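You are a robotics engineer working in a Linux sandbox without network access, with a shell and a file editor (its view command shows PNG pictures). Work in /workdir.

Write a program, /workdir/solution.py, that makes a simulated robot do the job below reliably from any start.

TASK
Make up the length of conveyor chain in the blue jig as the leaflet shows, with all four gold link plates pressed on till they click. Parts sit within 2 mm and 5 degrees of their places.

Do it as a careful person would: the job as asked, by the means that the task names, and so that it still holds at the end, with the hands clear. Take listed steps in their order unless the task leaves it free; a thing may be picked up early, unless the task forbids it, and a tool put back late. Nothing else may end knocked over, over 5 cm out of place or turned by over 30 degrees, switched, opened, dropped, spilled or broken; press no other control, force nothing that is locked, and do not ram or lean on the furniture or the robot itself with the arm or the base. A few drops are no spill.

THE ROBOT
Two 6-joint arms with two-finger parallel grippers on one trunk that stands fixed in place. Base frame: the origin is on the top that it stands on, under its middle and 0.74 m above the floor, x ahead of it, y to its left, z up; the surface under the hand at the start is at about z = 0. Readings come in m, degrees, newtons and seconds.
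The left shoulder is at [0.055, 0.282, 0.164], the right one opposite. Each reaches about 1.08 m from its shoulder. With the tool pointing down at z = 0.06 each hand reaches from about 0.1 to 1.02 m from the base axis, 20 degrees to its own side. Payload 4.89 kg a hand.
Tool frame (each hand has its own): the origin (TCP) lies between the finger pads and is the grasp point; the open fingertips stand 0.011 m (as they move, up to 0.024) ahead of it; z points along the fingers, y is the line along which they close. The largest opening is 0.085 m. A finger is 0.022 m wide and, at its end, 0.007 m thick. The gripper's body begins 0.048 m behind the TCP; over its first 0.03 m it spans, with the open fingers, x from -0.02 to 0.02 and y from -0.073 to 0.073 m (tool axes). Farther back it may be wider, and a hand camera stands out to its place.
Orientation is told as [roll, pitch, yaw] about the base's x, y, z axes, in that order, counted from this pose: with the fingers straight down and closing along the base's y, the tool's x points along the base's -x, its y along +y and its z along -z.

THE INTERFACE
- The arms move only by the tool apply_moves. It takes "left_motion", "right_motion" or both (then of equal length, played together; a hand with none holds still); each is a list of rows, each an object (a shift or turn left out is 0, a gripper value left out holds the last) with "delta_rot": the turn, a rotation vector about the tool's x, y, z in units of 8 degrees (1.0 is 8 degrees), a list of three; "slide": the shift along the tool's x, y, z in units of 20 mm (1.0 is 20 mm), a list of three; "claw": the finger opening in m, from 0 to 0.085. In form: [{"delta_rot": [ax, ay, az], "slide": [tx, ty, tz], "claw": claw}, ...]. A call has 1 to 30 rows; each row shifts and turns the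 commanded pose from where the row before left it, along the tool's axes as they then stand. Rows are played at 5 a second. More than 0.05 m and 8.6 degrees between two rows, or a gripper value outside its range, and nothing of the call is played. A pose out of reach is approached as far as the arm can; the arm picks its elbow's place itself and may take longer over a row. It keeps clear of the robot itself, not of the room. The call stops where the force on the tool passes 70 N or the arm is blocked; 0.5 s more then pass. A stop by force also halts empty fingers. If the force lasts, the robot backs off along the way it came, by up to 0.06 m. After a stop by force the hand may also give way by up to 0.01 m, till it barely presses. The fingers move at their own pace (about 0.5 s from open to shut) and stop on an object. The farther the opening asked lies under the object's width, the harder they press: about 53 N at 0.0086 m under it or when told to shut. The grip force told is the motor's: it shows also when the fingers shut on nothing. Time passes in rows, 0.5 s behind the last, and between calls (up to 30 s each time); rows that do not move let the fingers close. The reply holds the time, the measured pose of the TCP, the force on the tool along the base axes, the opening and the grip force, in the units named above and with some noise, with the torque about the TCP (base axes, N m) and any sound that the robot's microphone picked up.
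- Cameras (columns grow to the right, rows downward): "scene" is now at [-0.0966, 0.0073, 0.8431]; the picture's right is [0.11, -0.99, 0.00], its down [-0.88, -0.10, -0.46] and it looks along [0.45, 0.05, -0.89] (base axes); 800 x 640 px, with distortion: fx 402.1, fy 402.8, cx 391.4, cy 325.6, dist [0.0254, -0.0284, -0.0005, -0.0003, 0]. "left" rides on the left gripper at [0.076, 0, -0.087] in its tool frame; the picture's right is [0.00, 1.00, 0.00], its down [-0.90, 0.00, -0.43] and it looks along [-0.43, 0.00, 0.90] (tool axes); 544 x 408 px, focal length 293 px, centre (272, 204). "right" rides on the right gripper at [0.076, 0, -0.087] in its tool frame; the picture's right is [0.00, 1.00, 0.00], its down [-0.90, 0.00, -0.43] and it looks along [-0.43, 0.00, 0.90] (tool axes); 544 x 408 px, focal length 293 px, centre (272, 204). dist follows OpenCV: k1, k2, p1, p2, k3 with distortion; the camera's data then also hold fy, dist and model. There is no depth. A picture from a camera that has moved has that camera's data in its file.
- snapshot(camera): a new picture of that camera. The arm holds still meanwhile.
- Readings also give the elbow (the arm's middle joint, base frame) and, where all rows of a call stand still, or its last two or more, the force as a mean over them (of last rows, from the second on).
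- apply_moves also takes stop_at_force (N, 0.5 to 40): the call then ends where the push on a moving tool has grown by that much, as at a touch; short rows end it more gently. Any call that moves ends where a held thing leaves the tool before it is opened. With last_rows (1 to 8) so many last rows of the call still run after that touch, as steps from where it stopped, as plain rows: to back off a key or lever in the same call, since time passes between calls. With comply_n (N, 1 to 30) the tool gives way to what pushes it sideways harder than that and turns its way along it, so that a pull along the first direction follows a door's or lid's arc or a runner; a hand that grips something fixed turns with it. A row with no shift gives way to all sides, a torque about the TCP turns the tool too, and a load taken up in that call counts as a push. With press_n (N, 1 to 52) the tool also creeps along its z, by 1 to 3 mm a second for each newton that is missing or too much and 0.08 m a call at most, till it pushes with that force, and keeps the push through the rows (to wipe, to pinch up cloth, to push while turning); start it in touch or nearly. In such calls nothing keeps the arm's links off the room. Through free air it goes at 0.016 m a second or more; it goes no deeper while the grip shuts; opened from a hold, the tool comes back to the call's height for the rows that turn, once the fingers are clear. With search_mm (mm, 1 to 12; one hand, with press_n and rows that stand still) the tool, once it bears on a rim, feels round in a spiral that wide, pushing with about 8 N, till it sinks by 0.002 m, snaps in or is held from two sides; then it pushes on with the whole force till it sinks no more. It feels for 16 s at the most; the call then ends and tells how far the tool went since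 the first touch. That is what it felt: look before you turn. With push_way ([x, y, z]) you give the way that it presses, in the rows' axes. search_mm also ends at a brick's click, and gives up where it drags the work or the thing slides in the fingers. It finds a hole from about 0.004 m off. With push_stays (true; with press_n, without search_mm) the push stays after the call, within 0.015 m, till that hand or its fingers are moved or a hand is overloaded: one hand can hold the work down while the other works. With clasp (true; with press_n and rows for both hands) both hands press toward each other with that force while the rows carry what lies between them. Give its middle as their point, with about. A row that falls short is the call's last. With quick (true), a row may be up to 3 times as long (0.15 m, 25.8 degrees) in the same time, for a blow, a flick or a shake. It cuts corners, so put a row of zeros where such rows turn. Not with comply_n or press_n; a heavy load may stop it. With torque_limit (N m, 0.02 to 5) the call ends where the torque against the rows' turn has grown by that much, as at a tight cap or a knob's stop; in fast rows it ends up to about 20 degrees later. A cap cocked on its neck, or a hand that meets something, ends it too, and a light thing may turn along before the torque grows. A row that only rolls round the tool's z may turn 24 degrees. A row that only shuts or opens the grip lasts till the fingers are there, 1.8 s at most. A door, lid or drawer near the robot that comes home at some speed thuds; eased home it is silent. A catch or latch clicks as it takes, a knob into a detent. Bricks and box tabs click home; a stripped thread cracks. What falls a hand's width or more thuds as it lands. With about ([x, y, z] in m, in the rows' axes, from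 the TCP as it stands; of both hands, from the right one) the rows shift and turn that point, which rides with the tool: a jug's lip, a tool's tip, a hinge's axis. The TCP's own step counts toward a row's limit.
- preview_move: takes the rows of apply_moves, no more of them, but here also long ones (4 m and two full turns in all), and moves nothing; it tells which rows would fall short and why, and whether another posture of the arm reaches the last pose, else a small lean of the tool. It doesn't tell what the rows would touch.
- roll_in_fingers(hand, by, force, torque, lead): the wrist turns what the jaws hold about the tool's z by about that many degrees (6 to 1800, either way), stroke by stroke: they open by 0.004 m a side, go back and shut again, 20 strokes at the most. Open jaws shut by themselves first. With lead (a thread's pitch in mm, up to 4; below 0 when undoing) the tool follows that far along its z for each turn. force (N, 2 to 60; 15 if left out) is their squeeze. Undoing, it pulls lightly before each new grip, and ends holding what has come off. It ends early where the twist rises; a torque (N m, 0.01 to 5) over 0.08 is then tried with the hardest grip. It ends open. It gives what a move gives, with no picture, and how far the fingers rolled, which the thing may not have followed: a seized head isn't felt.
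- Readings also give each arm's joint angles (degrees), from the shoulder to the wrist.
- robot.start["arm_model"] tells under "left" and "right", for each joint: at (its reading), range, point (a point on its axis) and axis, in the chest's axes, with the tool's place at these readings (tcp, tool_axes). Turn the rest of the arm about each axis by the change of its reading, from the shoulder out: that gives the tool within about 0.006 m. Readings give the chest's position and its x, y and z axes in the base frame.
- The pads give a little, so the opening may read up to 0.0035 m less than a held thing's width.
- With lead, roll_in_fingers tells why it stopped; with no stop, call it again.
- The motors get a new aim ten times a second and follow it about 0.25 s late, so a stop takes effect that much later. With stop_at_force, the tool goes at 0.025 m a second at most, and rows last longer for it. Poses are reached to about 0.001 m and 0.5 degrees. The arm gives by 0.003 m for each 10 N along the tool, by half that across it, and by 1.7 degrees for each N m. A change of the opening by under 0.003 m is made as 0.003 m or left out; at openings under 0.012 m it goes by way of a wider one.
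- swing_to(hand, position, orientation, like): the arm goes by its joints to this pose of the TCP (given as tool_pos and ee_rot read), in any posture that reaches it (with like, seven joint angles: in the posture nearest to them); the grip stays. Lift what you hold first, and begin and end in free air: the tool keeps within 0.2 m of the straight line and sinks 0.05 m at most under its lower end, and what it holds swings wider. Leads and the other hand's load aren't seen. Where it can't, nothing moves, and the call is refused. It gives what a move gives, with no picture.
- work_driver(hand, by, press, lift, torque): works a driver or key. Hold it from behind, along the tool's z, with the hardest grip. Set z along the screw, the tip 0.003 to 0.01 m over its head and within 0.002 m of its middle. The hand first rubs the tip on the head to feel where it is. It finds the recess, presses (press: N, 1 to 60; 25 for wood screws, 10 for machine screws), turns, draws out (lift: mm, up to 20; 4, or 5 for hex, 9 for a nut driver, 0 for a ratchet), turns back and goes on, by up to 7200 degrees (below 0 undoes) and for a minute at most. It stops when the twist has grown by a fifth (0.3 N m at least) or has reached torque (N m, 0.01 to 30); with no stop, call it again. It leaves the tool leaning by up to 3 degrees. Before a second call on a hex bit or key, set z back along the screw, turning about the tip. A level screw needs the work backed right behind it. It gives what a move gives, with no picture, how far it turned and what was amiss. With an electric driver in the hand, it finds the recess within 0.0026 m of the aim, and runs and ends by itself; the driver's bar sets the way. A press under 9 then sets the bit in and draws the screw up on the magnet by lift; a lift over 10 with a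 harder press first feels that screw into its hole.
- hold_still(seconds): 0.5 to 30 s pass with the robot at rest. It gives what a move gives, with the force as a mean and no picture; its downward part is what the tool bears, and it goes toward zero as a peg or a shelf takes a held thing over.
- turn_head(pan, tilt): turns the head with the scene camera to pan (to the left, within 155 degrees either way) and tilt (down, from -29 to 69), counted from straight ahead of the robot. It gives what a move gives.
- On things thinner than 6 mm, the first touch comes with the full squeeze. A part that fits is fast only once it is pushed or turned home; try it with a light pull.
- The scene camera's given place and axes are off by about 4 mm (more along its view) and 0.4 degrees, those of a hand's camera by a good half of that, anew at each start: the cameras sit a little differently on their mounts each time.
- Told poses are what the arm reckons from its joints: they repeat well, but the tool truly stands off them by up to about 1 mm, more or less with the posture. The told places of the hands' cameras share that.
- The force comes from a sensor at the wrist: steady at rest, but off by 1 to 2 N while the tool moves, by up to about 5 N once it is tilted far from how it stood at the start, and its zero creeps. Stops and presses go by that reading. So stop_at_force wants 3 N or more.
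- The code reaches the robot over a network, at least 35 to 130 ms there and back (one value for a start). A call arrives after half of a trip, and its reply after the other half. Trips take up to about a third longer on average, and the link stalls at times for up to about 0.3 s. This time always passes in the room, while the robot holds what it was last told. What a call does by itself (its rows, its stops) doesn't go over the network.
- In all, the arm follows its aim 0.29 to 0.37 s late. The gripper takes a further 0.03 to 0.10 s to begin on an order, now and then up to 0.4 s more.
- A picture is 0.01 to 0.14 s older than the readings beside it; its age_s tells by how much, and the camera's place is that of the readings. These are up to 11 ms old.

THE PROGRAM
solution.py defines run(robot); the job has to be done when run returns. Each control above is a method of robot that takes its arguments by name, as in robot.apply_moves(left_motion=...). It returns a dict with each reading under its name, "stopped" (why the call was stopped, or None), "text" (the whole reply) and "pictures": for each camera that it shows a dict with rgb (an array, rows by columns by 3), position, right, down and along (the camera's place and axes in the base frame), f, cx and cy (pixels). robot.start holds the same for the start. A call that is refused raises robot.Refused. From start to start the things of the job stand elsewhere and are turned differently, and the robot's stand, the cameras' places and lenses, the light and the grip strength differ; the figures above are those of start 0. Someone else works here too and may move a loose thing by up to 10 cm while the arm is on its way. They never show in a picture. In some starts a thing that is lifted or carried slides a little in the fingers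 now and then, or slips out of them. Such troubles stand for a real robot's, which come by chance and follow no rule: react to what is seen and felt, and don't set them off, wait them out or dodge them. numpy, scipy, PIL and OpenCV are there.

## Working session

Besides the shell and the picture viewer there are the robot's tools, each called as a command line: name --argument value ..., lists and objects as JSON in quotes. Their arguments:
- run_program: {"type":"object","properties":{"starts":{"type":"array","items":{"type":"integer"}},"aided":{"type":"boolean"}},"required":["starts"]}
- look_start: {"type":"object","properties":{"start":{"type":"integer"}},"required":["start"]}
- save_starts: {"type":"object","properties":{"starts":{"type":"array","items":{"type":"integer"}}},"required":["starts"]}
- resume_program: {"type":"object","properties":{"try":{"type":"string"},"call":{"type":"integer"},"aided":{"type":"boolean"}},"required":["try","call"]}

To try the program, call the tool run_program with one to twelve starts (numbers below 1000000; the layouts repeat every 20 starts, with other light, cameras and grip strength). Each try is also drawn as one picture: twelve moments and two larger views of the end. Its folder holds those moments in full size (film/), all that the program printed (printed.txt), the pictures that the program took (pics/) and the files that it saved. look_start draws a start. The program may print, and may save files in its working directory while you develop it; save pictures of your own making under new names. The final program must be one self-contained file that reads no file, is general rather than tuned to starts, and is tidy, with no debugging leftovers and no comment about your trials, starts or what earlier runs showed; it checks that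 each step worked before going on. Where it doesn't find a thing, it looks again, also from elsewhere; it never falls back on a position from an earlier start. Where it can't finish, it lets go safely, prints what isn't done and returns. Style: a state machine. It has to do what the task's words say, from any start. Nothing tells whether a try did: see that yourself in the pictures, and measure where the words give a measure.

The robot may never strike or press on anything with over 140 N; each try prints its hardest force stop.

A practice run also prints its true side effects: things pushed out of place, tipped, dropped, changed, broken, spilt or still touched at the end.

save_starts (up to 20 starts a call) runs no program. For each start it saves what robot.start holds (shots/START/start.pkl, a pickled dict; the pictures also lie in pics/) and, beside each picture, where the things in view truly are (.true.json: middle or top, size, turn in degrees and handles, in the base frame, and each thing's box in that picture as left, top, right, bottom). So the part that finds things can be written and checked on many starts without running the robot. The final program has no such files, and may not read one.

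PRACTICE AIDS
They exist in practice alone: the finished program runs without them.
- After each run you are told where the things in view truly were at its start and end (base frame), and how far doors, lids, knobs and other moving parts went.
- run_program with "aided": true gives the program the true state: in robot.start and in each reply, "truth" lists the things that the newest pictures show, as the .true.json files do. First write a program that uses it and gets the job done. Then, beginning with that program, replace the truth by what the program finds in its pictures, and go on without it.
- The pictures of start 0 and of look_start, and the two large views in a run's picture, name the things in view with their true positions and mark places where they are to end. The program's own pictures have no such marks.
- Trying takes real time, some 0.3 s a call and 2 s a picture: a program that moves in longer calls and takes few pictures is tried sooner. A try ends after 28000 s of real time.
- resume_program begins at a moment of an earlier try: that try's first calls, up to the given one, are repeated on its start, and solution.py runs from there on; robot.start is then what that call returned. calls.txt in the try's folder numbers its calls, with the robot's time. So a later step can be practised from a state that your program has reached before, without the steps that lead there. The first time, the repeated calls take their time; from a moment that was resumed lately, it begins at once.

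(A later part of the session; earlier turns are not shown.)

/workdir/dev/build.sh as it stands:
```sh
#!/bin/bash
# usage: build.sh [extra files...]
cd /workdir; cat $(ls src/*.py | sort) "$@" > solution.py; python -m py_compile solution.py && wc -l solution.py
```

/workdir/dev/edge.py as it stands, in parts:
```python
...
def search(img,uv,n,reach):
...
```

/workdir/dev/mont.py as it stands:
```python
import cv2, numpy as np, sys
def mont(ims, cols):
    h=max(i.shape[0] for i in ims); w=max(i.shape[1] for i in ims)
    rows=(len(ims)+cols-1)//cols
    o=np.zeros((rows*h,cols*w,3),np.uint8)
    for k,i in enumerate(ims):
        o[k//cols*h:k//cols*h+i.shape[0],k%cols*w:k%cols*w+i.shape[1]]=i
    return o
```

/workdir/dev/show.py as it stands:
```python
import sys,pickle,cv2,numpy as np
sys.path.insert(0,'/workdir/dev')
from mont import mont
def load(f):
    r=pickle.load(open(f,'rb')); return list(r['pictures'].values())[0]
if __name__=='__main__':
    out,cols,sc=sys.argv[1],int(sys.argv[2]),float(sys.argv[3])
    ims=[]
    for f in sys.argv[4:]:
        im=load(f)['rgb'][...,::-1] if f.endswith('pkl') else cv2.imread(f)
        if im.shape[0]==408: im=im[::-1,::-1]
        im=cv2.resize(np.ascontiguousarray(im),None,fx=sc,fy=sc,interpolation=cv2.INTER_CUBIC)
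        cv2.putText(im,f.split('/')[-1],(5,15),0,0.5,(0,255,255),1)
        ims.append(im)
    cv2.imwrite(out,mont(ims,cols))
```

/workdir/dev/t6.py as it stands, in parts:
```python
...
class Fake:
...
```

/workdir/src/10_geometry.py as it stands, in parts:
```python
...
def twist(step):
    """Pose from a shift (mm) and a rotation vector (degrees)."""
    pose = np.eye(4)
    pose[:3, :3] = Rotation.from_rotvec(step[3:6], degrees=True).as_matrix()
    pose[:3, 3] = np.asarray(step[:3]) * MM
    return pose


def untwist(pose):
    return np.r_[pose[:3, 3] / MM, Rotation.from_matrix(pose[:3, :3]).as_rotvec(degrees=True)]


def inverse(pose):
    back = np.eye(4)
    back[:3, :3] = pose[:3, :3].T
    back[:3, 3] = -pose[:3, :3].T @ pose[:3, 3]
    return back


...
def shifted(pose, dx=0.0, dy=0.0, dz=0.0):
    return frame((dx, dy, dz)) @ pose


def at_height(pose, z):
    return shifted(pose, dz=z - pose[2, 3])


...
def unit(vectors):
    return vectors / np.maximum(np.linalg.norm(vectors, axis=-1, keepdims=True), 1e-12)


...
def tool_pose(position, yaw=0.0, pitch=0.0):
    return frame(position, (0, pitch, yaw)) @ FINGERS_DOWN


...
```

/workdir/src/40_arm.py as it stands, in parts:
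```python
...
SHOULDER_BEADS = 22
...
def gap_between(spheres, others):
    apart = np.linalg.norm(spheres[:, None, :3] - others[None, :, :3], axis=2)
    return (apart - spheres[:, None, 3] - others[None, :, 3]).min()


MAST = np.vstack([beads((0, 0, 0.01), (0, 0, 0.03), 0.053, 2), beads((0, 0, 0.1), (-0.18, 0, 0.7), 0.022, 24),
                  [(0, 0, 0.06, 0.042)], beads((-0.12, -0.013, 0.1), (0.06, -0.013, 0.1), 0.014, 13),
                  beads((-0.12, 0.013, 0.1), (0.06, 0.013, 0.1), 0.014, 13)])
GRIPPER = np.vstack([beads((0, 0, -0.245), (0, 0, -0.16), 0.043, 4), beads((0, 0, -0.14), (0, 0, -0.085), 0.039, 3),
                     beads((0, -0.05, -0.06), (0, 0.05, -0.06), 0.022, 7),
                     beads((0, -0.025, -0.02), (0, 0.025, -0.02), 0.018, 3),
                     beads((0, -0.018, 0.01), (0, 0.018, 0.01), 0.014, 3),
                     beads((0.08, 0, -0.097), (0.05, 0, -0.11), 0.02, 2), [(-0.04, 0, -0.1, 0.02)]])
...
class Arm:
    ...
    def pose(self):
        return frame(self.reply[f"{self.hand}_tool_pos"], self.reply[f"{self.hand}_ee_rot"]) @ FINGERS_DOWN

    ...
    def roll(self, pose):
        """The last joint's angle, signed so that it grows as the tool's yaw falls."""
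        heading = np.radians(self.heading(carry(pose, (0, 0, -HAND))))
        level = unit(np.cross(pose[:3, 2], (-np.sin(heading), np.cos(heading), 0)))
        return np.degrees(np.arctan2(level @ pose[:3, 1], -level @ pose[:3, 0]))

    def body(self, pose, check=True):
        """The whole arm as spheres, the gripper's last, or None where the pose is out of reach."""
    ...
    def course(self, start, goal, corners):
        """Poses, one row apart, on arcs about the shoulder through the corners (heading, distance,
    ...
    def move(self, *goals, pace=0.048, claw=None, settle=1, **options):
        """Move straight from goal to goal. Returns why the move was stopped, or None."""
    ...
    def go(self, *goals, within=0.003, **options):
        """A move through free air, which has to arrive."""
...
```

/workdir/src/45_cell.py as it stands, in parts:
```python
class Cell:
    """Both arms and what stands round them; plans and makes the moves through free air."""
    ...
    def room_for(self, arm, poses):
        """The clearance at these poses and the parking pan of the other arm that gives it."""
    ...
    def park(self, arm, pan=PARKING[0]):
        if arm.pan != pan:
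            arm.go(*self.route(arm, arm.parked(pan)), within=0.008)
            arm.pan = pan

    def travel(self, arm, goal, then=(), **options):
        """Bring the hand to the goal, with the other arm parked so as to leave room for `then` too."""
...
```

run_program --starts '[1,2,3,4]'

```text
start 1: the program ran to its end; ended at 579 s after 348 calls; force stops 0; side effects: none; picture: runs/008_start1/film.png
truly, at the start (base frame, m): roller link middle [0.37, 0.408, 0.014], turned 118.0 degrees; roller link middle [0.167, 0.185, 0.014], turned 86.0 degrees; roller link middle [0.172, 0.081, 0.014], turned 139.0 degrees; roller link middle [0.057, 0.242, 0.014], turned -32.0 degrees; roller link middle [0.475, 0.146, 0.014], turned 179.0 degrees; carrier link middle [0.224, -0.318, 0.02], turned -155.0 degrees; pin link middle [0.189, -0.061, 0.02], turned 101.0 degrees; carrier link middle [0.36, -0.378, 0.02], turned -86.0 degrees; pin link middle [0.445, -0.237, 0.02], turned -102.0 degrees; link plate middle [0.456, 0.064, 0.016], turned 7.0 degrees; link plate middle [0.464, 0.007, 0.016], turned 7.0 degrees; link plate middle [0.471, -0.051, 0.016], turned 7.0 degrees; link plate middle [0.478, -0.108, 0.016], turned 7.0 degrees; leaflet middle [0.695, 0.122, 0.133], turned -85.0 degrees; plate rest middle [0.467, -0.022, 0.007], turned -83.0 degrees
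truly, at the end (base frame, m): roller link middle [0.311, -0.087, 0.03], turned 89.0 degrees; roller link middle [0.31, 0.167, 0.03], turned 90.0 degrees; roller link middle [0.31, 0.104, 0.03], turned 89.0 degrees; roller link middle [0.31, -0.023, 0.03], turned -91.0 degrees; roller link middle [0.31, 0.04, 0.03], turned -91.0 degrees; carrier link middle [0.333, 0.135, 0.032], turned -89.0 degrees; pin link middle [0.31, 0.072, 0.032], turned 91.0 degrees; carrier link middle [0.333, 0.008, 0.032], turned -89.0 degrees; pin link middle [0.31, -0.055, 0.032], turned -88.0 degrees; link plate middle [0.31, 0.135, 0.047], turned 91.0 degrees; link plate middle [0.31, 0.072, 0.047], turned 91.0 degrees; link plate middle [0.31, 0.008, 0.047], turned 92.0 degrees; link plate middle [0.31, -0.055, 0.048], turned 93.0 degrees
 13

start 2: the program ran to its end; ended at 572 s after 344 calls; force stops 0; side effects: none; picture: runs/008_start2/film.png
truly, at the start (base frame, m): roller link middle [0.524, 0.293, 0.014], turned -9.0 degrees; roller link middle [0.144, -0.082, 0.014], turned 171.0 degrees; roller link middle [0.238, 0.055, 0.014], turned 126.0 degrees; roller link middle [0.314, 0.3, 0.014], turned 158.0 degrees; roller link middle [0.488, 0.169, 0.014], turned 61.0 degrees; carrier link middle [0.375, -0.268, 0.02], turned 94.0 degrees; pin link middle [0.459, -0.299, 0.02], turned 86.0 degrees; carrier link middle [0.322, -0.401, 0.02], turned 60.0 degrees; pin link middle [0.244, -0.132, 0.02], turned 77.0 degrees; link plate middle [0.443, 0.04, 0.016], turned 2.0 degrees; link plate middle [0.445, -0.018, 0.016], turned 2.0 degrees; link plate middle [0.447, -0.076, 0.016], turned 2.0 degrees; link plate middle [0.449, -0.134,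 0.016], turned 2.0 degrees; leaflet middle [0.647, -0.054, 0.133], turned -92.0 degrees; plate rest middle [0.446, -0.047, 0.007], turned -88.0 degrees
truly, at the end (base frame, m): roller link middle [0.31, -0.187, 0.03], turned -92.0 degrees; roller link middle [0.31, 0.004, 0.03], turned -89.0 degrees; roller link middle [0.31, 0.067, 0.03], turned 91.0 degrees; roller link middle [0.31, -0.124, 0.03], turned 91.0 degrees; roller link middle [0.31, -0.06, 0.03], turned 90.0 degrees; carrier link middle [0.333, 0.035, 0.032], turned -90.0 degrees; pin link middle [0.311, -0.156, 0.032], turned 90.0 degrees; carrier link middle [0.333, -0.092, 0.032], turned -90.0 degrees; pin link middle [0.311, -0.028, 0.032], turned 90.0 degrees; link plate middle [0.31, 0.035, 0.047], turned 90.0 degrees; link plate middle [0.311, -0.028, 0.047], turned 90.0 degrees; link plate middle [0.31, -0.092, 0.047], turned 90.0 degrees; link plate middle [0.311, -0.156, 0.047], turned 90.0 degrees
 13

start 3: the program ran to its end; ended at 139 s after 71 calls; force stops 0; side effects: none; picture: runs/008_start3/film.png
truly, at the start (base frame, m): roller link middle [0.265, 0.327, 0.014], turned 100.0 degrees; roller link middle [0.357, 0.274, 0.014], turned 31.0 degrees; roller link middle [0.308, 0.198, 0.014], turned -177.0 degrees; roller link middle [0.217, 0.003, 0.014], turned -162.0 degrees; roller link middle [0.451, 0.219, 0.014], turned 51.0 degrees; carrier link middle [0.508, -0.455, 0.02], turned 42.0 degrees; pin link middle [0.172, -0.284, 0.02], turned -62.0 degrees; carrier link middle [0.299, -0.318, 0.02], turned -137.0 degrees; pin link middle [0.419, -0.369, 0.02], turned 176.0 degrees; link plate middle [0.451, 0.127, 0.016], turned 8.0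 degrees; link plate middle [0.459, 0.07, 0.016], turned 8.0 degrees; link plate middle [0.467, 0.012, 0.016], turned 8.0 degrees; link plate middle [0.474, -0.045, 0.016], turned 8.0 degrees; leaflet middle [0.662, -0.024, 0.133], turned -99.0 degrees; plate rest middle [0.463, 0.041, 0.007], turned -82.0 degrees
truly, at the end (base frame, m): roller link middle [0.265, 0.327, 0.014], turned 100.0 degrees; roller link middle [0.357, 0.274, 0.014], turned 31.0 degrees; roller link middle [0.308, 0.198, 0.014], turned -177.0 degrees; roller link middle [0.217, 0.003, 0.014], turned -162.0 degrees; roller link middle [0.451, 0.219, 0.014], turned 51.0 degrees; carrier link middle [0.56, -0.419, 0.023], turned -117.0 degrees; pin link middle [0.172, -0.284, 0.02], turned -62.0 degrees; carrier link middle [0.333, 0.036, 0.032], turned -89.0 degrees; pin link middle [0.419, -0.369, 0.02], turned 176.0 degrees; link plate middle [0.451, 0.127, 0.016], turned 8.0 degrees; link plate middle [0.459, 0.07, 0.016], turned 8.0 degrees; link plate middle [0.467, 0.012, 0.016], turned 8.0 degrees; link plate middle [0.474, -0.045, 0.016], turned 8.0 degrees
carrier link 2: stopped in row 5 (right hand): the held thing left the tool; the commanded pose is now the measured one
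 1

start 4: the program ran to its end; ended at 338 s after 178 calls; force stops 0; side effects: none; picture: runs/008_start4/film.png
truly, at the start (base frame, m): roller link middle [0.265, 0.568, 0.014], turned -62.0 degrees; roller link middle [0.333, 0.395, 0.014], turned -25.0 degrees; roller link middle [0.096, 0.191, 0.014], turned 26.0 degrees; carrier link middle [0.342, -0.247, 0.02], turned 106.0 degrees; pin link middle [0.081, -0.137, 0.02], turned -27.0 degrees; carrier link middle [0.242, -0.139, 0.02], turned 113.0 degrees; pin link middle [0.093, -0.042, 0.02], turned 75.0 degrees; link plate middle [0.438, 0.257, 0.016], turned -5.0 degrees; link plate middle [0.433, 0.2, 0.016], turned -5.0 degrees; link plate middle [0.427, 0.142, 0.016], turned -5.0 degrees; link plate middle [0.422, 0.084, 0.016], turned -5.0 degrees
truly, at the end (base frame, m): roller link middle [0.265, 0.568, 0.014], turned -62.0 degrees; roller link middle [0.336, 0.469, 0.014], turned 83.0 degrees; roller link middle [0.18, 0.407, 0.014], turned -155.0 degrees; roller link middle [0.26, 0.267, 0.03], turned 91.0 degrees; roller link middle [0.26, 0.204, 0.03], turned 90.0 degrees; carrier link middle [0.283, 0.109, 0.032], turned -90.0 degrees; pin link middle [0.26, 0.172, 0.032], turned -90.0 degrees; carrier link middle [0.283, 0.236, 0.032], turned -90.0 degrees; pin link middle [0.26, 0.045, 0.032], turned 90.0 degrees; link plate middle [0.438, 0.257, 0.016], turned -5.0 degrees; link plate middle [0.433, 0.2, 0.016], turned -5.0 degrees; link plate middle [0.427, 0.142, 0.016], turned -5.0 degrees; link plate middle [0.422, 0.084, 0.016], turned -5.0 degrees; plate rest middle [0.43, 0.171, 0.007], turned -95.0 degrees; leaflet middle [0.594, 0.241,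 0.133], turned -91.0 degrees
roller link 3: the right arm fell short
 6
```

```bash
cd /workdir; grep -E "mouth|search|pressed|eased|!|placed" runs/008_start1/log.txt | sed 's/score//; s/ at \[[^]]*\]//' | cut -c1-170; echo; tail -7 runs/008_start3/log.txt | cut -c1-200; echo; tail -7 runs/008_start4/log.txt| cut -c1-200; tail -7 runs/008_start4/calls.txt; grep -h "calib" runs/008_start*/log.txt; python dev/show.py dev/a.png 3 1.0 $(ls runs/008_start3/pics/*.png | tail -3) $(ls runs/008_start4/pics/*.png | tail -3)
```

```text
  mouth [-0.79  0.27  0.04 -0.34  0.21] down True [ 0.31  0.55 -0.05] [-0.7 -0.3  0.3]
  #14 placed  0.87 n 210 yaw -90.4 tilt 0.1 [ 0.39  0.31  0.44 -0.18  0.11 -0.39]
  mouth [ 0.01  0.35 -0.1   0.02  0.23] down False [-0.3  -0.36  0.11] [-0.7  0.8  4.2]
  #18 placed  0.86 n 210 yaw -89.8 tilt 0.1 [-0.08 -0.21  0.03 -0.13  0.    0.2 ]
  mouth [ 0.03 -0.61 -0.28  0.05  0.15] down False [0.04 0.38 0.2 ] [-0.3  0.7  4.2]
  #22 placed  0.81 n 136 yaw 89.6 tilt 0.0 [ 0.03  0.09  0.16  0.1  -0.1  -0.37]
  mouth [ 0.15 -0.21 -0.22 -0.11 -0.11] down False [ 0.24  0.27 -0.2 ] [-0.6  0.7  2.7]
  #26 placed  0.80 n 136 yaw 90.4 tilt 0.2 [0.07 0.35 0.05 0.   0.09 0.36]
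  mouth [ 0.49 -0.46 -0.23 -0.01 -0.08] down True [1.72 0.31 1.93] [ 0.9 -1.2  1.9]
  #31 placed  0.62 n 184 yaw 90.7 tilt 0.3 [-0.13 -0.63 -0.18 -0.17 -0.02  0.64]
  mouth [-0.86 -0.48 -0.29  0.12  0.31] down True [-0.56 -0.47 35.9 ] [ 0.5 -0.5  1. ]
  ! 308.4 [] stopped in row 2 (right hand): it sank and bears again, or is held from two sides; the commanded pose is now the measured one [310.8 102.7  43. ] 0.0221
  search [ 1.14 -0.46  1.4   0.01 -0.28 -0.09] [0.7 0.4 0.9]
  #35 placed  0.67 n 176 yaw 89.9 tilt 0.6 [-0.39 -0.66 -0.21  0.73 -0.26 -0.13]
  mouth [-0.71  0.01  0.38 -0.36 -0.31] down False [1.17 0.12 1.05] [1.7 2.8 2.8]
  #39 placed  0.69 n 178 yaw 89.7 tilt 0.3 [-0.82 -0.47 -0.33  0.41 -0.21 -0.38]
  mouth [ 0.05 -0.06  0.15 -0.11 -0.01] down False [ 0.97 -0.01  0.8 ] [-1.2  0.3  8.2]
  #43 placed  0.63 n 178 yaw 90.0 tilt 0.2 [-0.19 -0.31 -0.47  0.35 -0.18 -0.04]
  mouth [ 0.17  0.74  0.02 -0.02  0.05] down True [1.49 0.63 1.32] [ 0.8 -0.2  1.1]
  #47 placed  0.69 n 185 yaw 90.0 tilt 0.3 [-0.41 -0.22 -0.25 -0.18 -0.   -0.03]
  mouth [ 0.06  0.54  0.15  0.19 -0.04] down False [0.14 0.68 0.96] [-3.3 -1.6  8.9]
  ! 449.3 ['snap']  [310.3 134.8  68.4] 0.0216
  pressed ['snap'] [ 0.04  0.79 -0.44 -0.04 -0.21 -0.14] [-5.6 -5.1 23.4] 0.0216 6.6000000000000085
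  eased [-3.8 -2.2 11.7]
  #51 placed  0.89 n 100 yaw 91.5 tilt 0.3 [-0.48 -0.43 -0.03  0.04 -0.34  1.47]
  mouth [ 0.02 -0.06  0.31  0.08  0.  ] down False [ 0.56 -0.25  1.45] [-1.7  0.4  8.4]
  ! 484.7 ['snap']  [310.6  71.7  68.2] 0.0221
  pressed ['snap'] [ 0.76  0.35 -0.55 -0.18 -0.23  0.  ] [-4.6 -1.5 14.6] 0.0221 2.0000000000000018
  eased [-2.7 -2.9 11.2]
  #55 placed  0.89 n 99 yaw 91.1 tilt 0.3 [ 0.   -0.09  0.08 -0.05 -0.25  1.11]
  ! 518.3 ['snap'] stopped in row 8 (right hand): the force on the tool changed by as much as was asked; the commanded pose now lies on the row's line, as far along as t 
  mouth [-0.31 -0.47 -0.2   0.15 -0.25] down True [ 0.2   0.98 -0.39] [ 1.3 -0.8  0.1]
  pressed ['snap'] [ 0.2   0.98 -0.39  0.31 -0.34  0.35] [ 1.3 -0.8  0.1] 0.0216 0.0
  eased [ 0.7 -1.2  1.3]
  #59 placed  0.90 n 99 yaw 91.6 tilt 0.3 [-0.42 -0.15  0.04  0.04 -0.33  1.56]
  mouth [ 0.65 -0.96 -0.01 -0.17 -0.18] down True [0.86 0.16 2.34] [ 0.3 -1.3  2.7]
  pressed [] [ 1.45  0.04 -2.26  0.12 -0.86 -0.58] [-11.  -10.9  52.8] 0.0227 19.400000000000027
  eased [-1.5 -2.8  6. ]
  #63 placed  0.85 n 104 yaw 92.5 tilt 0.4 [ 0.78  0.09  1.07 -0.01 -0.44  2.46]

[120.0] locate carrier link 2
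  #15 locate score 0.91 n 191 at [ 524.25 -471.29   -0.61] yaw 42.2 tilt 0.0 
  grip 0.2 right 0 0
  #16 approach score 0.93 n 211 at [ 524.6  -471.59   -0.6 ] yaw 42.2 tilt 0.0 [ 0.06 -0.45  0.01 -0.03  0.01  0.02]
  gripped 0.0417 54.1 [-0.39 -0.09  0.39 -0.07 -0.24  0.02]
  ! 137.3 [] stopped in row 5 (right hand): the held thing left the tool; the commanded pose is now the measured one [ 524.6 -471.4  105.6] 0.0
carrier link 2: stopped in row 5 (right hand): the held thing left the tool; the commanded pose is now the measured one

  #32 approach score 0.86 n 193 at [ 96.41 192.18   0.22] yaw 26.4 tilt 0.0 [-0.4  -0.35 -0.   -0.01 -0.   -0.02]
  gripped 0.022 58.9 [ 0.13 -0.04  0.4  -0.22  0.01 -0.18]
  #33 held score 0.76 n 151 at [260.4  205.56  64.8 ] yaw 90.1 tilt 0.2 [-0.1   0.57  0.63 -0.1   0.03  0.01]
  mouth [ 0.22 -0.32 -0.12 -0.25 -0.02] down True [-0.44 -0.51  1.74] [ 0.3 -0.5  0.6]
  #34 placed score 0.72 n 171 at [260.67 205.44  16.38] yaw 89.9 tilt 0.2 [ 0.5  -0.77  0.16  0.15  0.2  -0.22]
[307.2] locate roller link 3
roller link 3: the right arm fell short
172 325.1 s apply_moves
173 332.2 s apply_moves
174 336.9 s apply_moves
175 337.0 s snapshot
176 338.2 s apply_moves
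177 338.2 s snapshot
178 338.3 s snapshot
calib left [ 0.25 -0.31  0.46 -0.17  0.06 -0.06] [310.59  39.84   0.67] [ 0.08 -0.05 -0.17] 0.37058645500762893
calib right [-2.04 -2.72 -2.25 -0.16  0.05  0.11] [311.17  39.16  -0.01] [ 0.14 -0.04 -0.16] 0.5168098727701741
calib left [-1.88 -0.41 -2.35  0.05 -0.03  0.04] [310.45 -59.57   0.36] [ 0.06 -0.03 -0.14] 0.2668489050868408
calib right [-4.73 -1.01 -2.22  0.05  0.07  0.05] [310.98 -59.94  -0.16] [ 0.01 -0.05 -0.19] 0.33311493413936566
calib left [-0.18  1.07 -1.54 -0.01 -0.14  0.15] [310.07 -59.98   1.5 ] [ 0.   -0.05 -0.27] 0.4214169450479665
calib right [0.89 0.32 0.79 0.13 0.1  0.01] [310.74 -59.5   -0.76] [-0.08 -0.08 -0.2 ] 0.3337829147021223
calib left [-0.98 -1.   -1.53 -0.01 -0.01 -0.12] [259.44 140.64   0.72] [-0.03 -0.   -0.1 ] 0.45198643143426576
calib right [-2.15 -1.65 -0.9   0.34  0.19  0.14] [260.04 141.47   0.09] [-0.02  0.12 -0.09] 0.8354770937061042
```

View /workdir/dev/a.png

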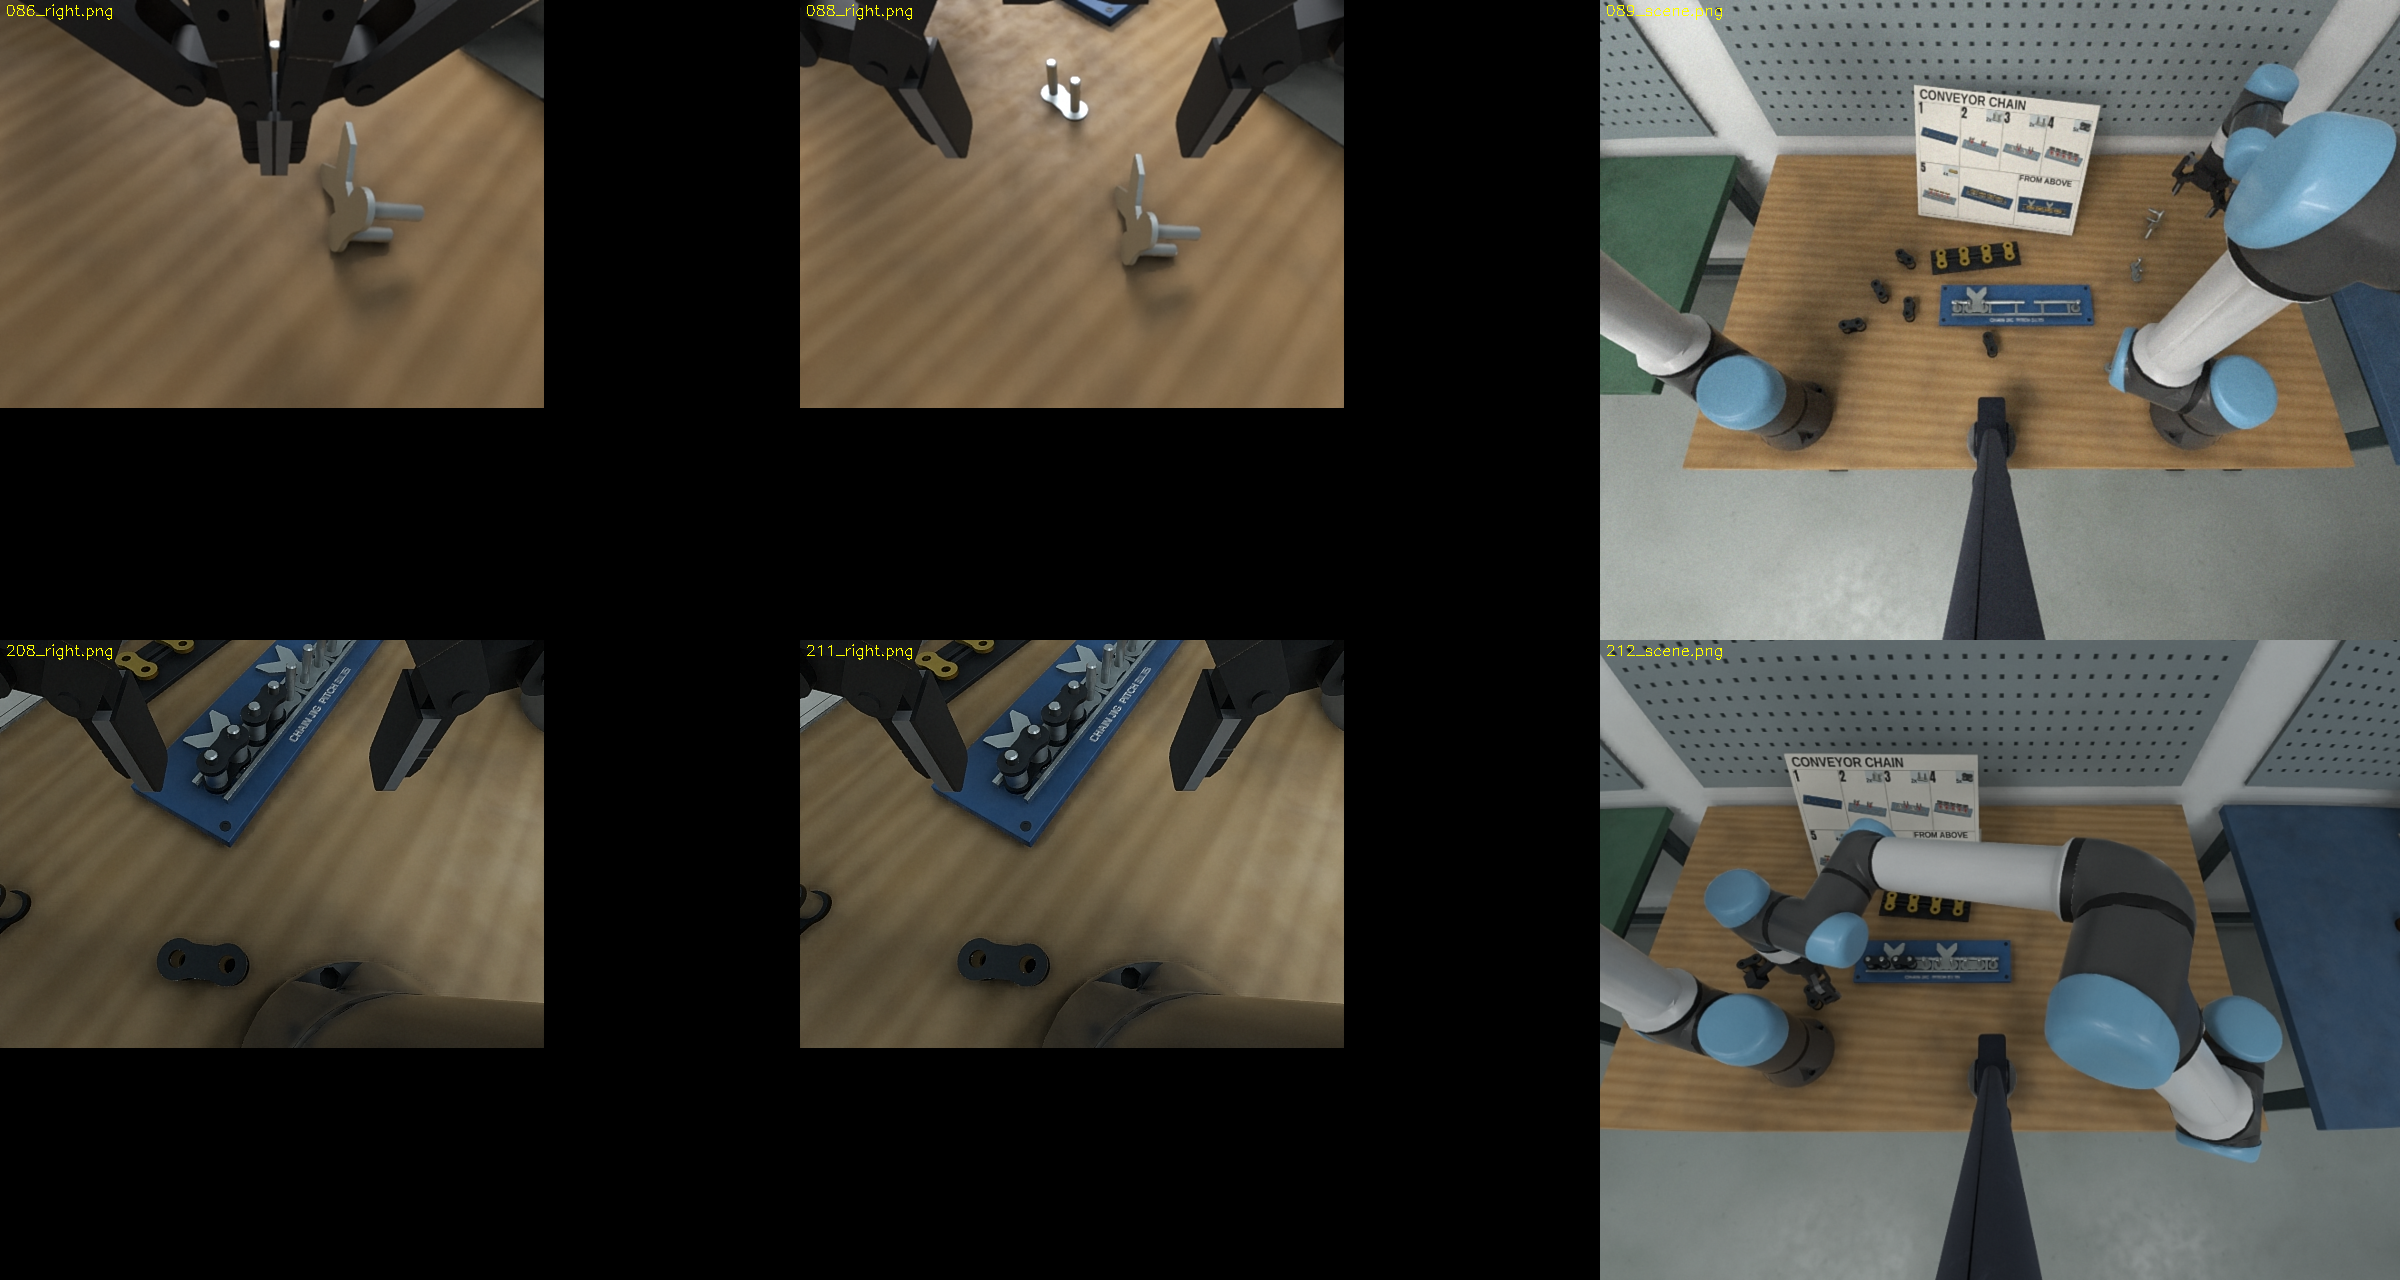

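```bash
cd /workdir; cat > dev/m_x.py <<'E'


np.set_printoptions(precision=1, suppress=True, linewidth=250)
def run(robot):
    cell = Cell(robot)
    for arm in cell.arms:
        arm.go(at_height(arm.aim, max(arm.aim[2, 3], 0.34)), within=0.008)
    arm, left = cell.arms
    cell.park(left)
    P = tool_pose((0.3, 0.0, 0.12), 35)
    cell.travel(arm, P)
    for axis in range(3):
        out = []
        for k in list(range(1, 14)) + list(range(12, -1, -1)):
            arm.move(shifted(P, *(np.eye(3)[axis] * k * 0.0002)), settle=0)
            out.append((arm.pose[:3, 3] - P[:3, 3]) * 1000)
        print(axis, np.array(out).T)
    for axis in (0, 2):
        out = []
        for k in list(range(1, 9)) + list(range(7, -1, -1)):
            arm.move(P @ twist(np.eye(6)[3 + axis] * k * 0.15), settle=0)
            out.append(untwist(inverse(P) @ arm.pose)[3:])
        print("r", axis, np.array(out).T)
    for p, yaw in (((0.2, 0.39, 0.11), -135), ((0.2, 0.39, 0.11), 90), ((0.18, 0.407, 0.03), 25), ((0.18, 0.407, 0.085), 25)):
        G = tool_pose(p, yaw)
        d = untwist(inverse(arm.aim) @ G)
        r = robot.preview_move(right_motion=[{"slide": (d[:3] / 20).tolist(), "delta_rot": (d[3:] / 8).tolist()}])
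        print(p, yaw, cell.room_for(arm, [G]), r["text"][:300], [k for k in r])
E
dev/build.sh dev/dbg.py dev/m_x.py; cat runs/008_start4/calls.txt | sed -n 168,176p; python - <<'E'
import json
for f in ('208','211'):
    d=json.load(open(f'/workdir/runs/008_start4/pics/{f}_right.json')); print(d)
E
```

```text
1188 solution.py
168 307.3 s snapshot
169 314.3 s apply_moves
170 321.1 s apply_moves
171 323.6 s apply_moves
172 325.1 s apply_moves
173 332.2 s apply_moves
174 336.9 s apply_moves
175 337.0 s snapshot
176 338.2 s apply_moves
{'position': [0.1387, 0.3946, 0.2266], 'right': [0.8519, 0.5237, -0.0019], 'down': [0.4732, -0.7682, 0.4313], 'along': [0.2244, -0.3683, -0.9022], 'f': 293.0, 'cx': 272.0, 'cy': 204.0, 'age_s': 0.033}
{'position': [0.139, 0.3945, 0.2266], 'right': [0.852, 0.5235, -0.0011], 'down': [0.4729, -0.7687, 0.4306], 'along': [0.2246, -0.3674, -0.9025], 'f': 293.0, 'cx': 272.0, 'cy': 204.0, 'age_s': 0.032}
```

run_program --starts '[4]'

```text
start 4: the program ran to its end; ended at 114 s after 118 calls; force stops 0; side effects: none; picture: runs/009_start4/film.png
truly, at the start (base frame, m): roller link middle [0.265, 0.568, 0.014], turned -62.0 degrees; roller link middle [0.333, 0.395, 0.014], turned -25.0 degrees; roller link middle [0.096, 0.191, 0.014], turned 26.0 degrees; carrier link middle [0.342, -0.247, 0.02], turned 106.0 degrees; pin link middle [0.081, -0.137, 0.02], turned -27.0 degrees; carrier link middle [0.242, -0.139, 0.02], turned 113.0 degrees; pin link middle [0.093, -0.042, 0.02], turned 75.0 degrees; link plate middle [0.438, 0.257, 0.016], turned -5.0 degrees; link plate middle [0.433, 0.2, 0.016], turned -5.0 degrees; link plate middle [0.427, 0.142, 0.016], turned -5.0 degrees; link plate middle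 [0.422, 0.084, 0.016], turned -5.0 degrees
truly, at the end (base frame, m): roller link middle [0.265, 0.568, 0.014], turned -62.0 degrees; roller link middle [0.336, 0.469, 0.014], turned 83.0 degrees; roller link middle [0.18, 0.407, 0.014], turned -155.0 degrees; roller link middle [0.333, 0.395, 0.014], turned -25.0 degrees; roller link middle [0.096, 0.191, 0.014], turned 26.0 degrees; carrier link middle [0.342, -0.247, 0.02], turned 106.0 degrees; pin link middle [0.081, -0.137, 0.02], turned -27.0 degrees; carrier link middle [0.242, -0.139, 0.02], turned 113.0 degrees; pin link middle [0.093, -0.042, 0.02], turned 75.0 degrees; link plate middle [0.438, 0.257, 0.016], turned -5.0 degrees; link plate middle [0.433, 0.2, 0.016], turned -5.0 degrees; link plate middle [0.427, 0.142, 0.016], turned -5.0 degrees; link plate middle [0.422, 0.084, 0.016], turned -5.0 degrees; plate rest middle [0.43, 0.171, 0.007], turned -95.0 degrees; leaflet middle [0.594, 0.241, 0.133], turned -91.0 degrees
  1.5  1.5  1.5  1.5  2.6  2.6  2.6  2.6  2.6  2.6  2.6  2.6  1.5  1.5  1.5  1.5  0.5  0.5  0.5  0.5  0.5]
 [ 0.5  0.5  0.5  0.5  0.5  0.3  0.3  0.3  0.3  0.4  0.4  0.4  0.4  0.4  0.4  0.4  0.4  0.3  0.3  0.3  0.3  0.2  0.2  0.2  0.2  0.2]]
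2 [[-0.2 -0.2 -0.3  0.   0.   0.   0.   0.2  0.2  0.2  0.2  0.2  0.3  0.3  0.2  0.2  0.2  0.2  0.2  0.2  0.1  0.1  0.1  0.1  0.1  0.1]
 [ 0.5  0.5  0.5 -0.4  0.   0.   0.  -0.2 -0.1 -0.1 -0.1 -0.1 -0.3 -0.3  0.  -0.1 -0.1 -0.1 -0.1 -0.1 -0.2 -0.3 -0.3 -0.3 -0.3 -0.3]
 [ 0.2  0.2  0.2  1.2  0.9  1.   1.   1.9  1.9  1.9  1.9  1.9  2.9  2.9  1.9  1.9  1.9  1.9  1.9  1.9  0.9  0.9  0.9  0.9  0.9 -0.2]]
r 0 [[ 0.3  0.3  0.3  0.7  0.7  0.7  0.7  1.2  1.1  1.2  0.7  0.7  0.7  0.5  0.   0. ]
 [-0.1 -0.1 -0.1  0.2  0.1  0.1  0.1 -0.  -0.  -0.  -0.2 -0.2 -0.2  0.2  0.   0. ]
 [ 0.1  0.1  0.1  0.1  0.1  0.1  0.1 -0.  -0.  -0.   0.   0.   0.  -0.   0.   0. ]]
r 2 [[0.  0.  0.  0.  0.  0.  0.  0.  0.  0.  0.  0.  0.  0.  0.  0. ]
 [0.  0.  0.  0.  0.  0.  0.  0.  0.  0.  0.  0.  0.  0.  0.  0. ]
 [0.  0.  0.5 0.5 0.5 1.  1.  1.  1.  1.  1.  0.5 0.5 0.5 0.  0. ]]
(0.2, 0.39, 0.11) -135 (np.float64(0.01504216489402646), 165) right hand would fall short: row 1 (row 1: joint 6 at its end (1 is at the shoulder); short by 0.065 m and 28.0 degrees; no clear posture reaches the last pose from here; it does with the tool turned by [21.0, 21.0, 0.0] degrees about the base axes) ['stopped', 'text', 'right hand would fall short', 'pictures']
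(0.2, 0.39, 0.11) 90 (np.float64(0.01001415683991519), 150) right hand would fall short: row 1 (row 1: the arm would meet the other arm; short by 0.025 m and 3.0 degrees; no clear posture reaches the last pose from here; it does with the tool turned by [21.0, 21.0, 0.0] degrees about the base axes) ['stopped', 'text', 'right hand would fall short', 'pictures']
(0.18, 0.407, 0.03) 25 (np.float64(-0.014064877005366419), 150) right hand would fall short: row 1 (row 1: the arm would meet the robot's body; short by 0.056 m and 1.0 degrees; no clear posture reaches the last pose from here) ['stopped', 'text', 'right hand would fall short', 'pictures']
(0.18, 0.407, 0.085) 25 (np.float64(-0.016208898928934692), 150) right hand would fall short: row 1 (row 1: the arm would meet the other arm; short by 0.046 m and 1.0 degrees; no clear posture reaches the last pose from here; it does with the tool turned by [10.0, 28.0, 0.0] degrees about the base axes) ['stopped', 'text', 'right hand would fall short', 'pictures']
```

```bash
cd /workdir; cat runs/009_start4/printed.txt | head -16
```

```text
0 [[ 0.1  0.2  1.1  1.1  1.1  1.1  1.1  1.9  1.9  1.9  1.8  2.9  3.   3.   3.   2.   2.   2.   2.   1.   1.   1.   1.   1.   0.   0.1]
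 [-0.6 -0.6 -0.4 -0.4 -0.4 -0.3 -0.4 -0.2 -0.2 -0.2 -0.2  0.1  0.1  0.1  0.1 -0.2 -0.2 -0.2 -0.2 -0.4 -0.4 -0.4 -0.4 -0.4 -0.4 -0.4]
 [ 0.5  0.5  0.5  0.5  0.5  0.5  0.5  0.6  0.6  0.6  0.6  0.6  0.7  0.7  0.7  0.3  0.3  0.3  0.3  0.4  0.4  0.4  0.4  0.4  0.4  0.4]]
1 [[ 0.   0.   0.   0.   0.  -0.1  0.   0.  -0.1 -0.4 -0.4 -0.4 -0.4 -0.4 -0.4 -0.4 -0.4 -0.2 -0.2 -0.2 -0.2 -0.2 -0.3 -0.2 -0.2 -0.2]
 [ 0.4  0.4  0.4  0.4  0.4  1.5  1.5  1.5  1.5  2.6  2.6  2.6  2.6  2.6  2.6  2.6  2.6  1.5  1.5  1.5  1.5  0.5  0.5  0.5  0.5  0.5]
 [ 0.5  0.5  0.5  0.5  0.5  0.3  0.3  0.3  0.3  0.4  0.4  0.4  0.4  0.4  0.4  0.4  0.4  0.3  0.3  0.3  0.3  0.2  0.2  0.2  0.2  0.2]]
2 [[-0.2 -0.2 -0.3  0.   0.   0.   0.   0.2  0.2  0.2  0.2  0.2  0.3  0.3  0.2  0.2  0.2  0.2  0.2  0.2  0.1  0.1  0.1  0.1  0.1  0.1]
 [ 0.5  0.5  0.5 -0.4  0.   0.   0.  -0.2 -0.1 -0.1 -0.1 -0.1 -0.3 -0.3  0.  -0.1 -0.1 -0.1 -0.1 -0.1 -0.2 -0.3 -0.3 -0.3 -0.3 -0.3]
 [ 0.2  0.2  0.2  1.2  0.9  1.   1.   1.9  1.9  1.9  1.9  1.9  2.9  2.9  1.9  1.9  1.9  1.9  1.9  1.9  0.9  0.9  0.9  0.9  0.9 -0.2]]
r 0 [[ 0.3  0.3  0.3  0.7  0.7  0.7  0.7  1.2  1.1  1.2  0.7  0.7  0.7  0.5  0.   0. ]
 [-0.1 -0.1 -0.1  0.2  0.1  0.1  0.1 -0.  -0.  -0.  -0.2 -0.2 -0.2  0.2  0.   0. ]
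 [ 0.1  0.1  0.1  0.1  0.1  0.1  0.1 -0.  -0.  -0.   0.   0.   0.  -0.   0.   0. ]]
r 2 [[0.  0.  0.  0.  0.  0.  0.  0.  0.  0.  0.  0.  0.  0.  0.  0. ]
 [0.  0.  0.  0.  0.  0.  0.  0.  0.  0.  0.  0.  0.  0.  0.  0. ]
 [0.  0.  0.5 0.5 0.5 1.  1.  1.  1.  1.  1.  0.5 0.5 0.5 0.  0. ]]
(0.2, 0.39, 0.11) -135 (np.float64(0.01504216489402646), 165) right hand would fall short: row 1 (row 1: joint 6 at its end (1 is at the shoulder); short by 0.065 m and 28.0 degrees; no clear posture reaches the last pose from here; it does with the tool turned by [21.0, 21.0, 0.0] degrees about the base axes) ['stopped', 'text', 'right hand would fall short', 'pictures']
```

```bash
cd /workdir; cat > dev/m_x.py <<'E'


import pickle
def run(robot):
    cell = Cell(robot)
    for arm in cell.arms:
        arm.go(at_height(arm.aim, max(arm.aim[2, 3], 0.34)), within=0.008)
    arm, left = cell.arms
    out = []
    def probe(centre, ang, r0, z, yaw, lean, pan):
        u = np.array([np.cos(np.radians(ang)), np.sin(np.radians(ang))])
        A = tool_pose((*(centre + r0 * u), z), yaw, lean); B = tool_pose((*(centre + 0.03 * u), z), yaw, lean)
        if arm.body(A) is None or abs(arm.roll(A)) > 160: return
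        poses = arm.course(arm.aim, A, [])[::-3][::-1] + [B]
        rows, cur = [], arm.aim
        for p in poses:
            d = untwist(inverse(cur) @ p); cur = p
            rows.append({"slide": (d[:3] / 20).tolist(), "delta_rot": (d[3:] / 8).tolist()})
        r = robot.preview_move(right_motion=rows)
        out.append((centre, ang, r0, z, yaw, lean, pan, len(rows), r["text"], left.pose, A, B))
    for pan in (150, 165, 110):
        cell.park(left, pan)
        cell.travel(arm, tool_pose((0.3, 0.0, 0.15), 0)) if pan == 150 else None
        for ang in (-130, -90, -50, -10, 25):
            for z in (0.03, 0.09):
                for yaw in (0, 90, 180, 270):
                    probe(np.array([0.06, 0.42]), ang, 0.3, z, yaw, 0, pan)
    cell.park(left, 150)
    for ang in (-70, -35, 0, 35):
        for z in (0.03, 0.09):
            for yaw in (0, 90, 180, 270):
                probe(np.array([0.0, 0.0]), ang, 0.22, z, yaw, 0, 150)
    for ang in (0, 35, 70, 100):
        for z in (0.03, 0.09):
            for yaw in (0, 90, 180, 270):
                probe(np.array([0.06, -0.42]), ang, 0.36, z, yaw, 0, 150)
    pickle.dump(out, open("probe.pkl", "wb"))
E
dev/build.sh dev/dbg.py dev/m_x.py
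```

```text
1197 solution.py
```

run_program --starts '[4]'

```text
start 4: the program ran to its end; ended at 27 s after 143 calls; force stops 0; side effects: none; picture: runs/010_start4/film.png
truly, at the start (base frame, m): roller link middle [0.265, 0.568, 0.014], turned -62.0 degrees; roller link middle [0.333, 0.395, 0.014], turned -25.0 degrees; roller link middle [0.096, 0.191, 0.014], turned 26.0 degrees; carrier link middle [0.342, -0.247, 0.02], turned 106.0 degrees; pin link middle [0.081, -0.137, 0.02], turned -27.0 degrees; carrier link middle [0.242, -0.139, 0.02], turned 113.0 degrees; pin link middle [0.093, -0.042, 0.02], turned 75.0 degrees; link plate middle [0.438, 0.257, 0.016], turned -5.0 degrees; link plate middle [0.433, 0.2, 0.016], turned -5.0 degrees; link plate middle [0.427, 0.142, 0.016], turned -5.0 degrees; link plate middle [0.422, 0.084, 0.016], turned -5.0 degrees
truly, at the end (base frame, m): roller link middle [0.265, 0.568, 0.014], turned -62.0 degrees; roller link middle [0.336, 0.469, 0.014], turned 83.0 degrees; roller link middle [0.18, 0.407, 0.014], turned -155.0 degrees; roller link middle [0.333, 0.395, 0.014], turned -25.0 degrees; roller link middle [0.096, 0.191, 0.014], turned 26.0 degrees; carrier link middle [0.342, -0.247, 0.02], turned 106.0 degrees; pin link middle [0.081, -0.137, 0.02], turned -27.0 degrees; carrier link middle [0.242, -0.139, 0.02], turned 113.0 degrees; pin link middle [0.093, -0.042, 0.02], turned 75.0 degrees; link plate middle [0.438, 0.257, 0.016], turned -5.0 degrees; link plate middle [0.433, 0.2, 0.016], turned -5.0 degrees; link plate middle [0.427, 0.142, 0.016], turned -5.0 degrees; link plate middle [0.422, 0.084, 0.016], turned -5.0 degrees; plate rest middle [0.43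, 0.171, 0.007], turned -95.0 degrees; leaflet middle [0.594, 0.241, 0.133], turned -91.0 degrees
```

```bash
cd /workdir; cat > dev/t7.py <<'E'
from core import *
from t6 import Fake
c=Cell(Fake(4)); arm,left=c.arms
D=pickle.load(open('/workdir/runs/010_start4/probe.pkl','rb'))
tab={}
for centre,ang,r0,z,yaw,lean,pan,n,text,lp,A,B in D:
    m=re.search(r'row (\d+) \(row \d+: (.*?); short by ([\d.]+) m',text)
    if not m or int(m[1])!=n: cell_='   ('+(m[2][-10:] if m else text[:20])+')'
    else:
        d=float(m[3]); u=unit(A[:3,3]-B[:3,3]); P=shifted(B,*(u*d)); body=arm.body(P,check=False); ob=left.body(lp)
        g=[gap_between(body,MAST),gap_between(body,ob),gap_between(body[-len(GRIPPER):],body[:SHOULDER_BEADS])]
        cell_=f"{m[2].split()[-1][:4]} r{(0.03+d)*1000:.0f} g{min(g)*1000:.0f}"
    tab.setdefault((tuple(centre.tolist()),pan,ang),[]).append(f"{yaw}:{cell_}")
for k,v in tab.items(): print(k[0][1],k[1:],' | '.join(v))
E
python dev/t7.py
```

```text
0.42 (150, -130) 0:body r154 g32 | 90:body r148 g30 | 180:body r154 g32 | 0:arm r133 g15 | 90:body r135 g25 | 180:arm r133 g15
0.42 (150, -90) 0:body r173 g36 | 90:arm r131 g9 | 180:body r175 g37 | 0:body r150 g15 | 90:arm r127 g4 | 180:body r150 g15
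0.42 (150, -50) 0:body r150 g28 | 90:body r141 g23 | 180:body r150 g28 | 270:arm r145 g17 | 0:arm r137 g19 | 90:arm r130 g20 | 180:arm r137 g19 | 270:arm r151 g20
0.42 (150, -10) 0:arm r179 g20 | 90:body r173 g36 | 180:arm r141 g20 | 270:body r173 g36 | 0:arm r185 g24 | 90:arm r159 g23 | 180:arm r145 g22 | 270:arm r159 g23
0.42 (165, -130) 0:body r154 g32 | 90:body r148 g30 | 180:body r154 g32 | 0:arm r134 g16 | 90:body r135 g25 | 180:arm r134 g16
0.42 (165, -90) 0:body r173 g36 | 90:arm r131 g9 | 180:body r175 g37 | 0:body r150 g15 | 90:arm r127 g4 | 180:body r150 g15
0.42 (165, -50) 0:body r150 g28 | 90:body r141 g23 | 180:body r150 g28 | 270:arm r144 g16 | 0:arm r135 g17 | 90:arm r126 g16 | 180:arm r135 g17 | 270:arm r145 g15
0.42 (165, -10) 0:arm r178 g19 | 90:body r173 g36 | 180:arm r138 g17 | 270:body r173 g36 | 0:arm r179 g18 | 90:arm r157 g23 | 180:arm r141 g19 | 270:arm r157 g23
0.42 (110, -130) 0:body r154 g32 | 90:body r148 g30 | 180:body r154 g32 | 0:body r131 g13 | 90:body r135 g25 | 180:body r131 g13
0.42 (110, -90) 0:body r173 g36 | 90:arm r133 g11 | 180:body r175 g37 | 0:body r152 g17 | 90:arm r131 g8 | 180:body r152 g17
0.42 (110, -50) 0:body r150 g28 | 90:arm r141 g19 | 180:body r150 g28 | 270:arm r165 g5 | 0:arm r150 g11 | 90:arm r142 g18 | 180:arm r150 g11 | 270:arm r178 g13
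0.42 (110, -10) 0:arm r240 g18 | 90:arm r231 g20 | 180:arm r231 g21 | 270:arm r231 g8 | 0:arm r268 g26 | 90:arm r241 g20 | 180:arm r244 g21 | 270:arm r241 g13
0.0 (150, -35) 0:body r80 g-25 | 90:body r98 g-3 | 180:body r80 g-25 | 270:body r98 g-3 | 0:body r55 g-20 | 90:body r75 g-0 | 180:body r57 g-21 | 270:body r75 g-0
0.0 (150, 0) 0:body r109 g-5 | 90:body r112 g-19 | 180:body r70 g-31 | 270:body r112 g-19 | 0:body r95 g-3 | 90:body r91 g-15 | 180:body r57 g-16 | 270:body r91 g-15
0.0 (150, 35) 0:body r80 g-25 | 90:body r98 g-3 | 180:body r80 g-25 | 270:body r98 g-3 | 0:body r58 g-21 | 90:body r76 g0 | 180:body r58 g-21 | 270:body r76 g0
-0.42 (150, 0) 0:body r248 g64 | 90:body r248 g98 | 180:body r248 g95 | 270:body r248 g93 | 0:body r200 g1 | 90:body r200 g1 | 180:body r200 g1 | 270:body r200 g1
-0.42 (150, 35) 0:body r248 g52 | 90:body r248 g91 | 270:body r250 g93 | 0:body r225 g21 | 90:body r211 g30 | 270:body r211 g30
-0.42 (150, 70) 0:body r250 g72 | 90:body r250 g83 | 180:body r248 g97 | 270:body r250 g95 | 0:body r213 g18 | 90:body r205 g27 | 180:body r198 g30 | 270:body r205 g27
-0.42 (150, 100) 0:   (right hand would fal) | 90:   (right hand would fal) | 180:   (right hand would fal) | 0:   (right hand would fal) | 90:   (right hand would fal) | 180:   (right hand would fal)
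```

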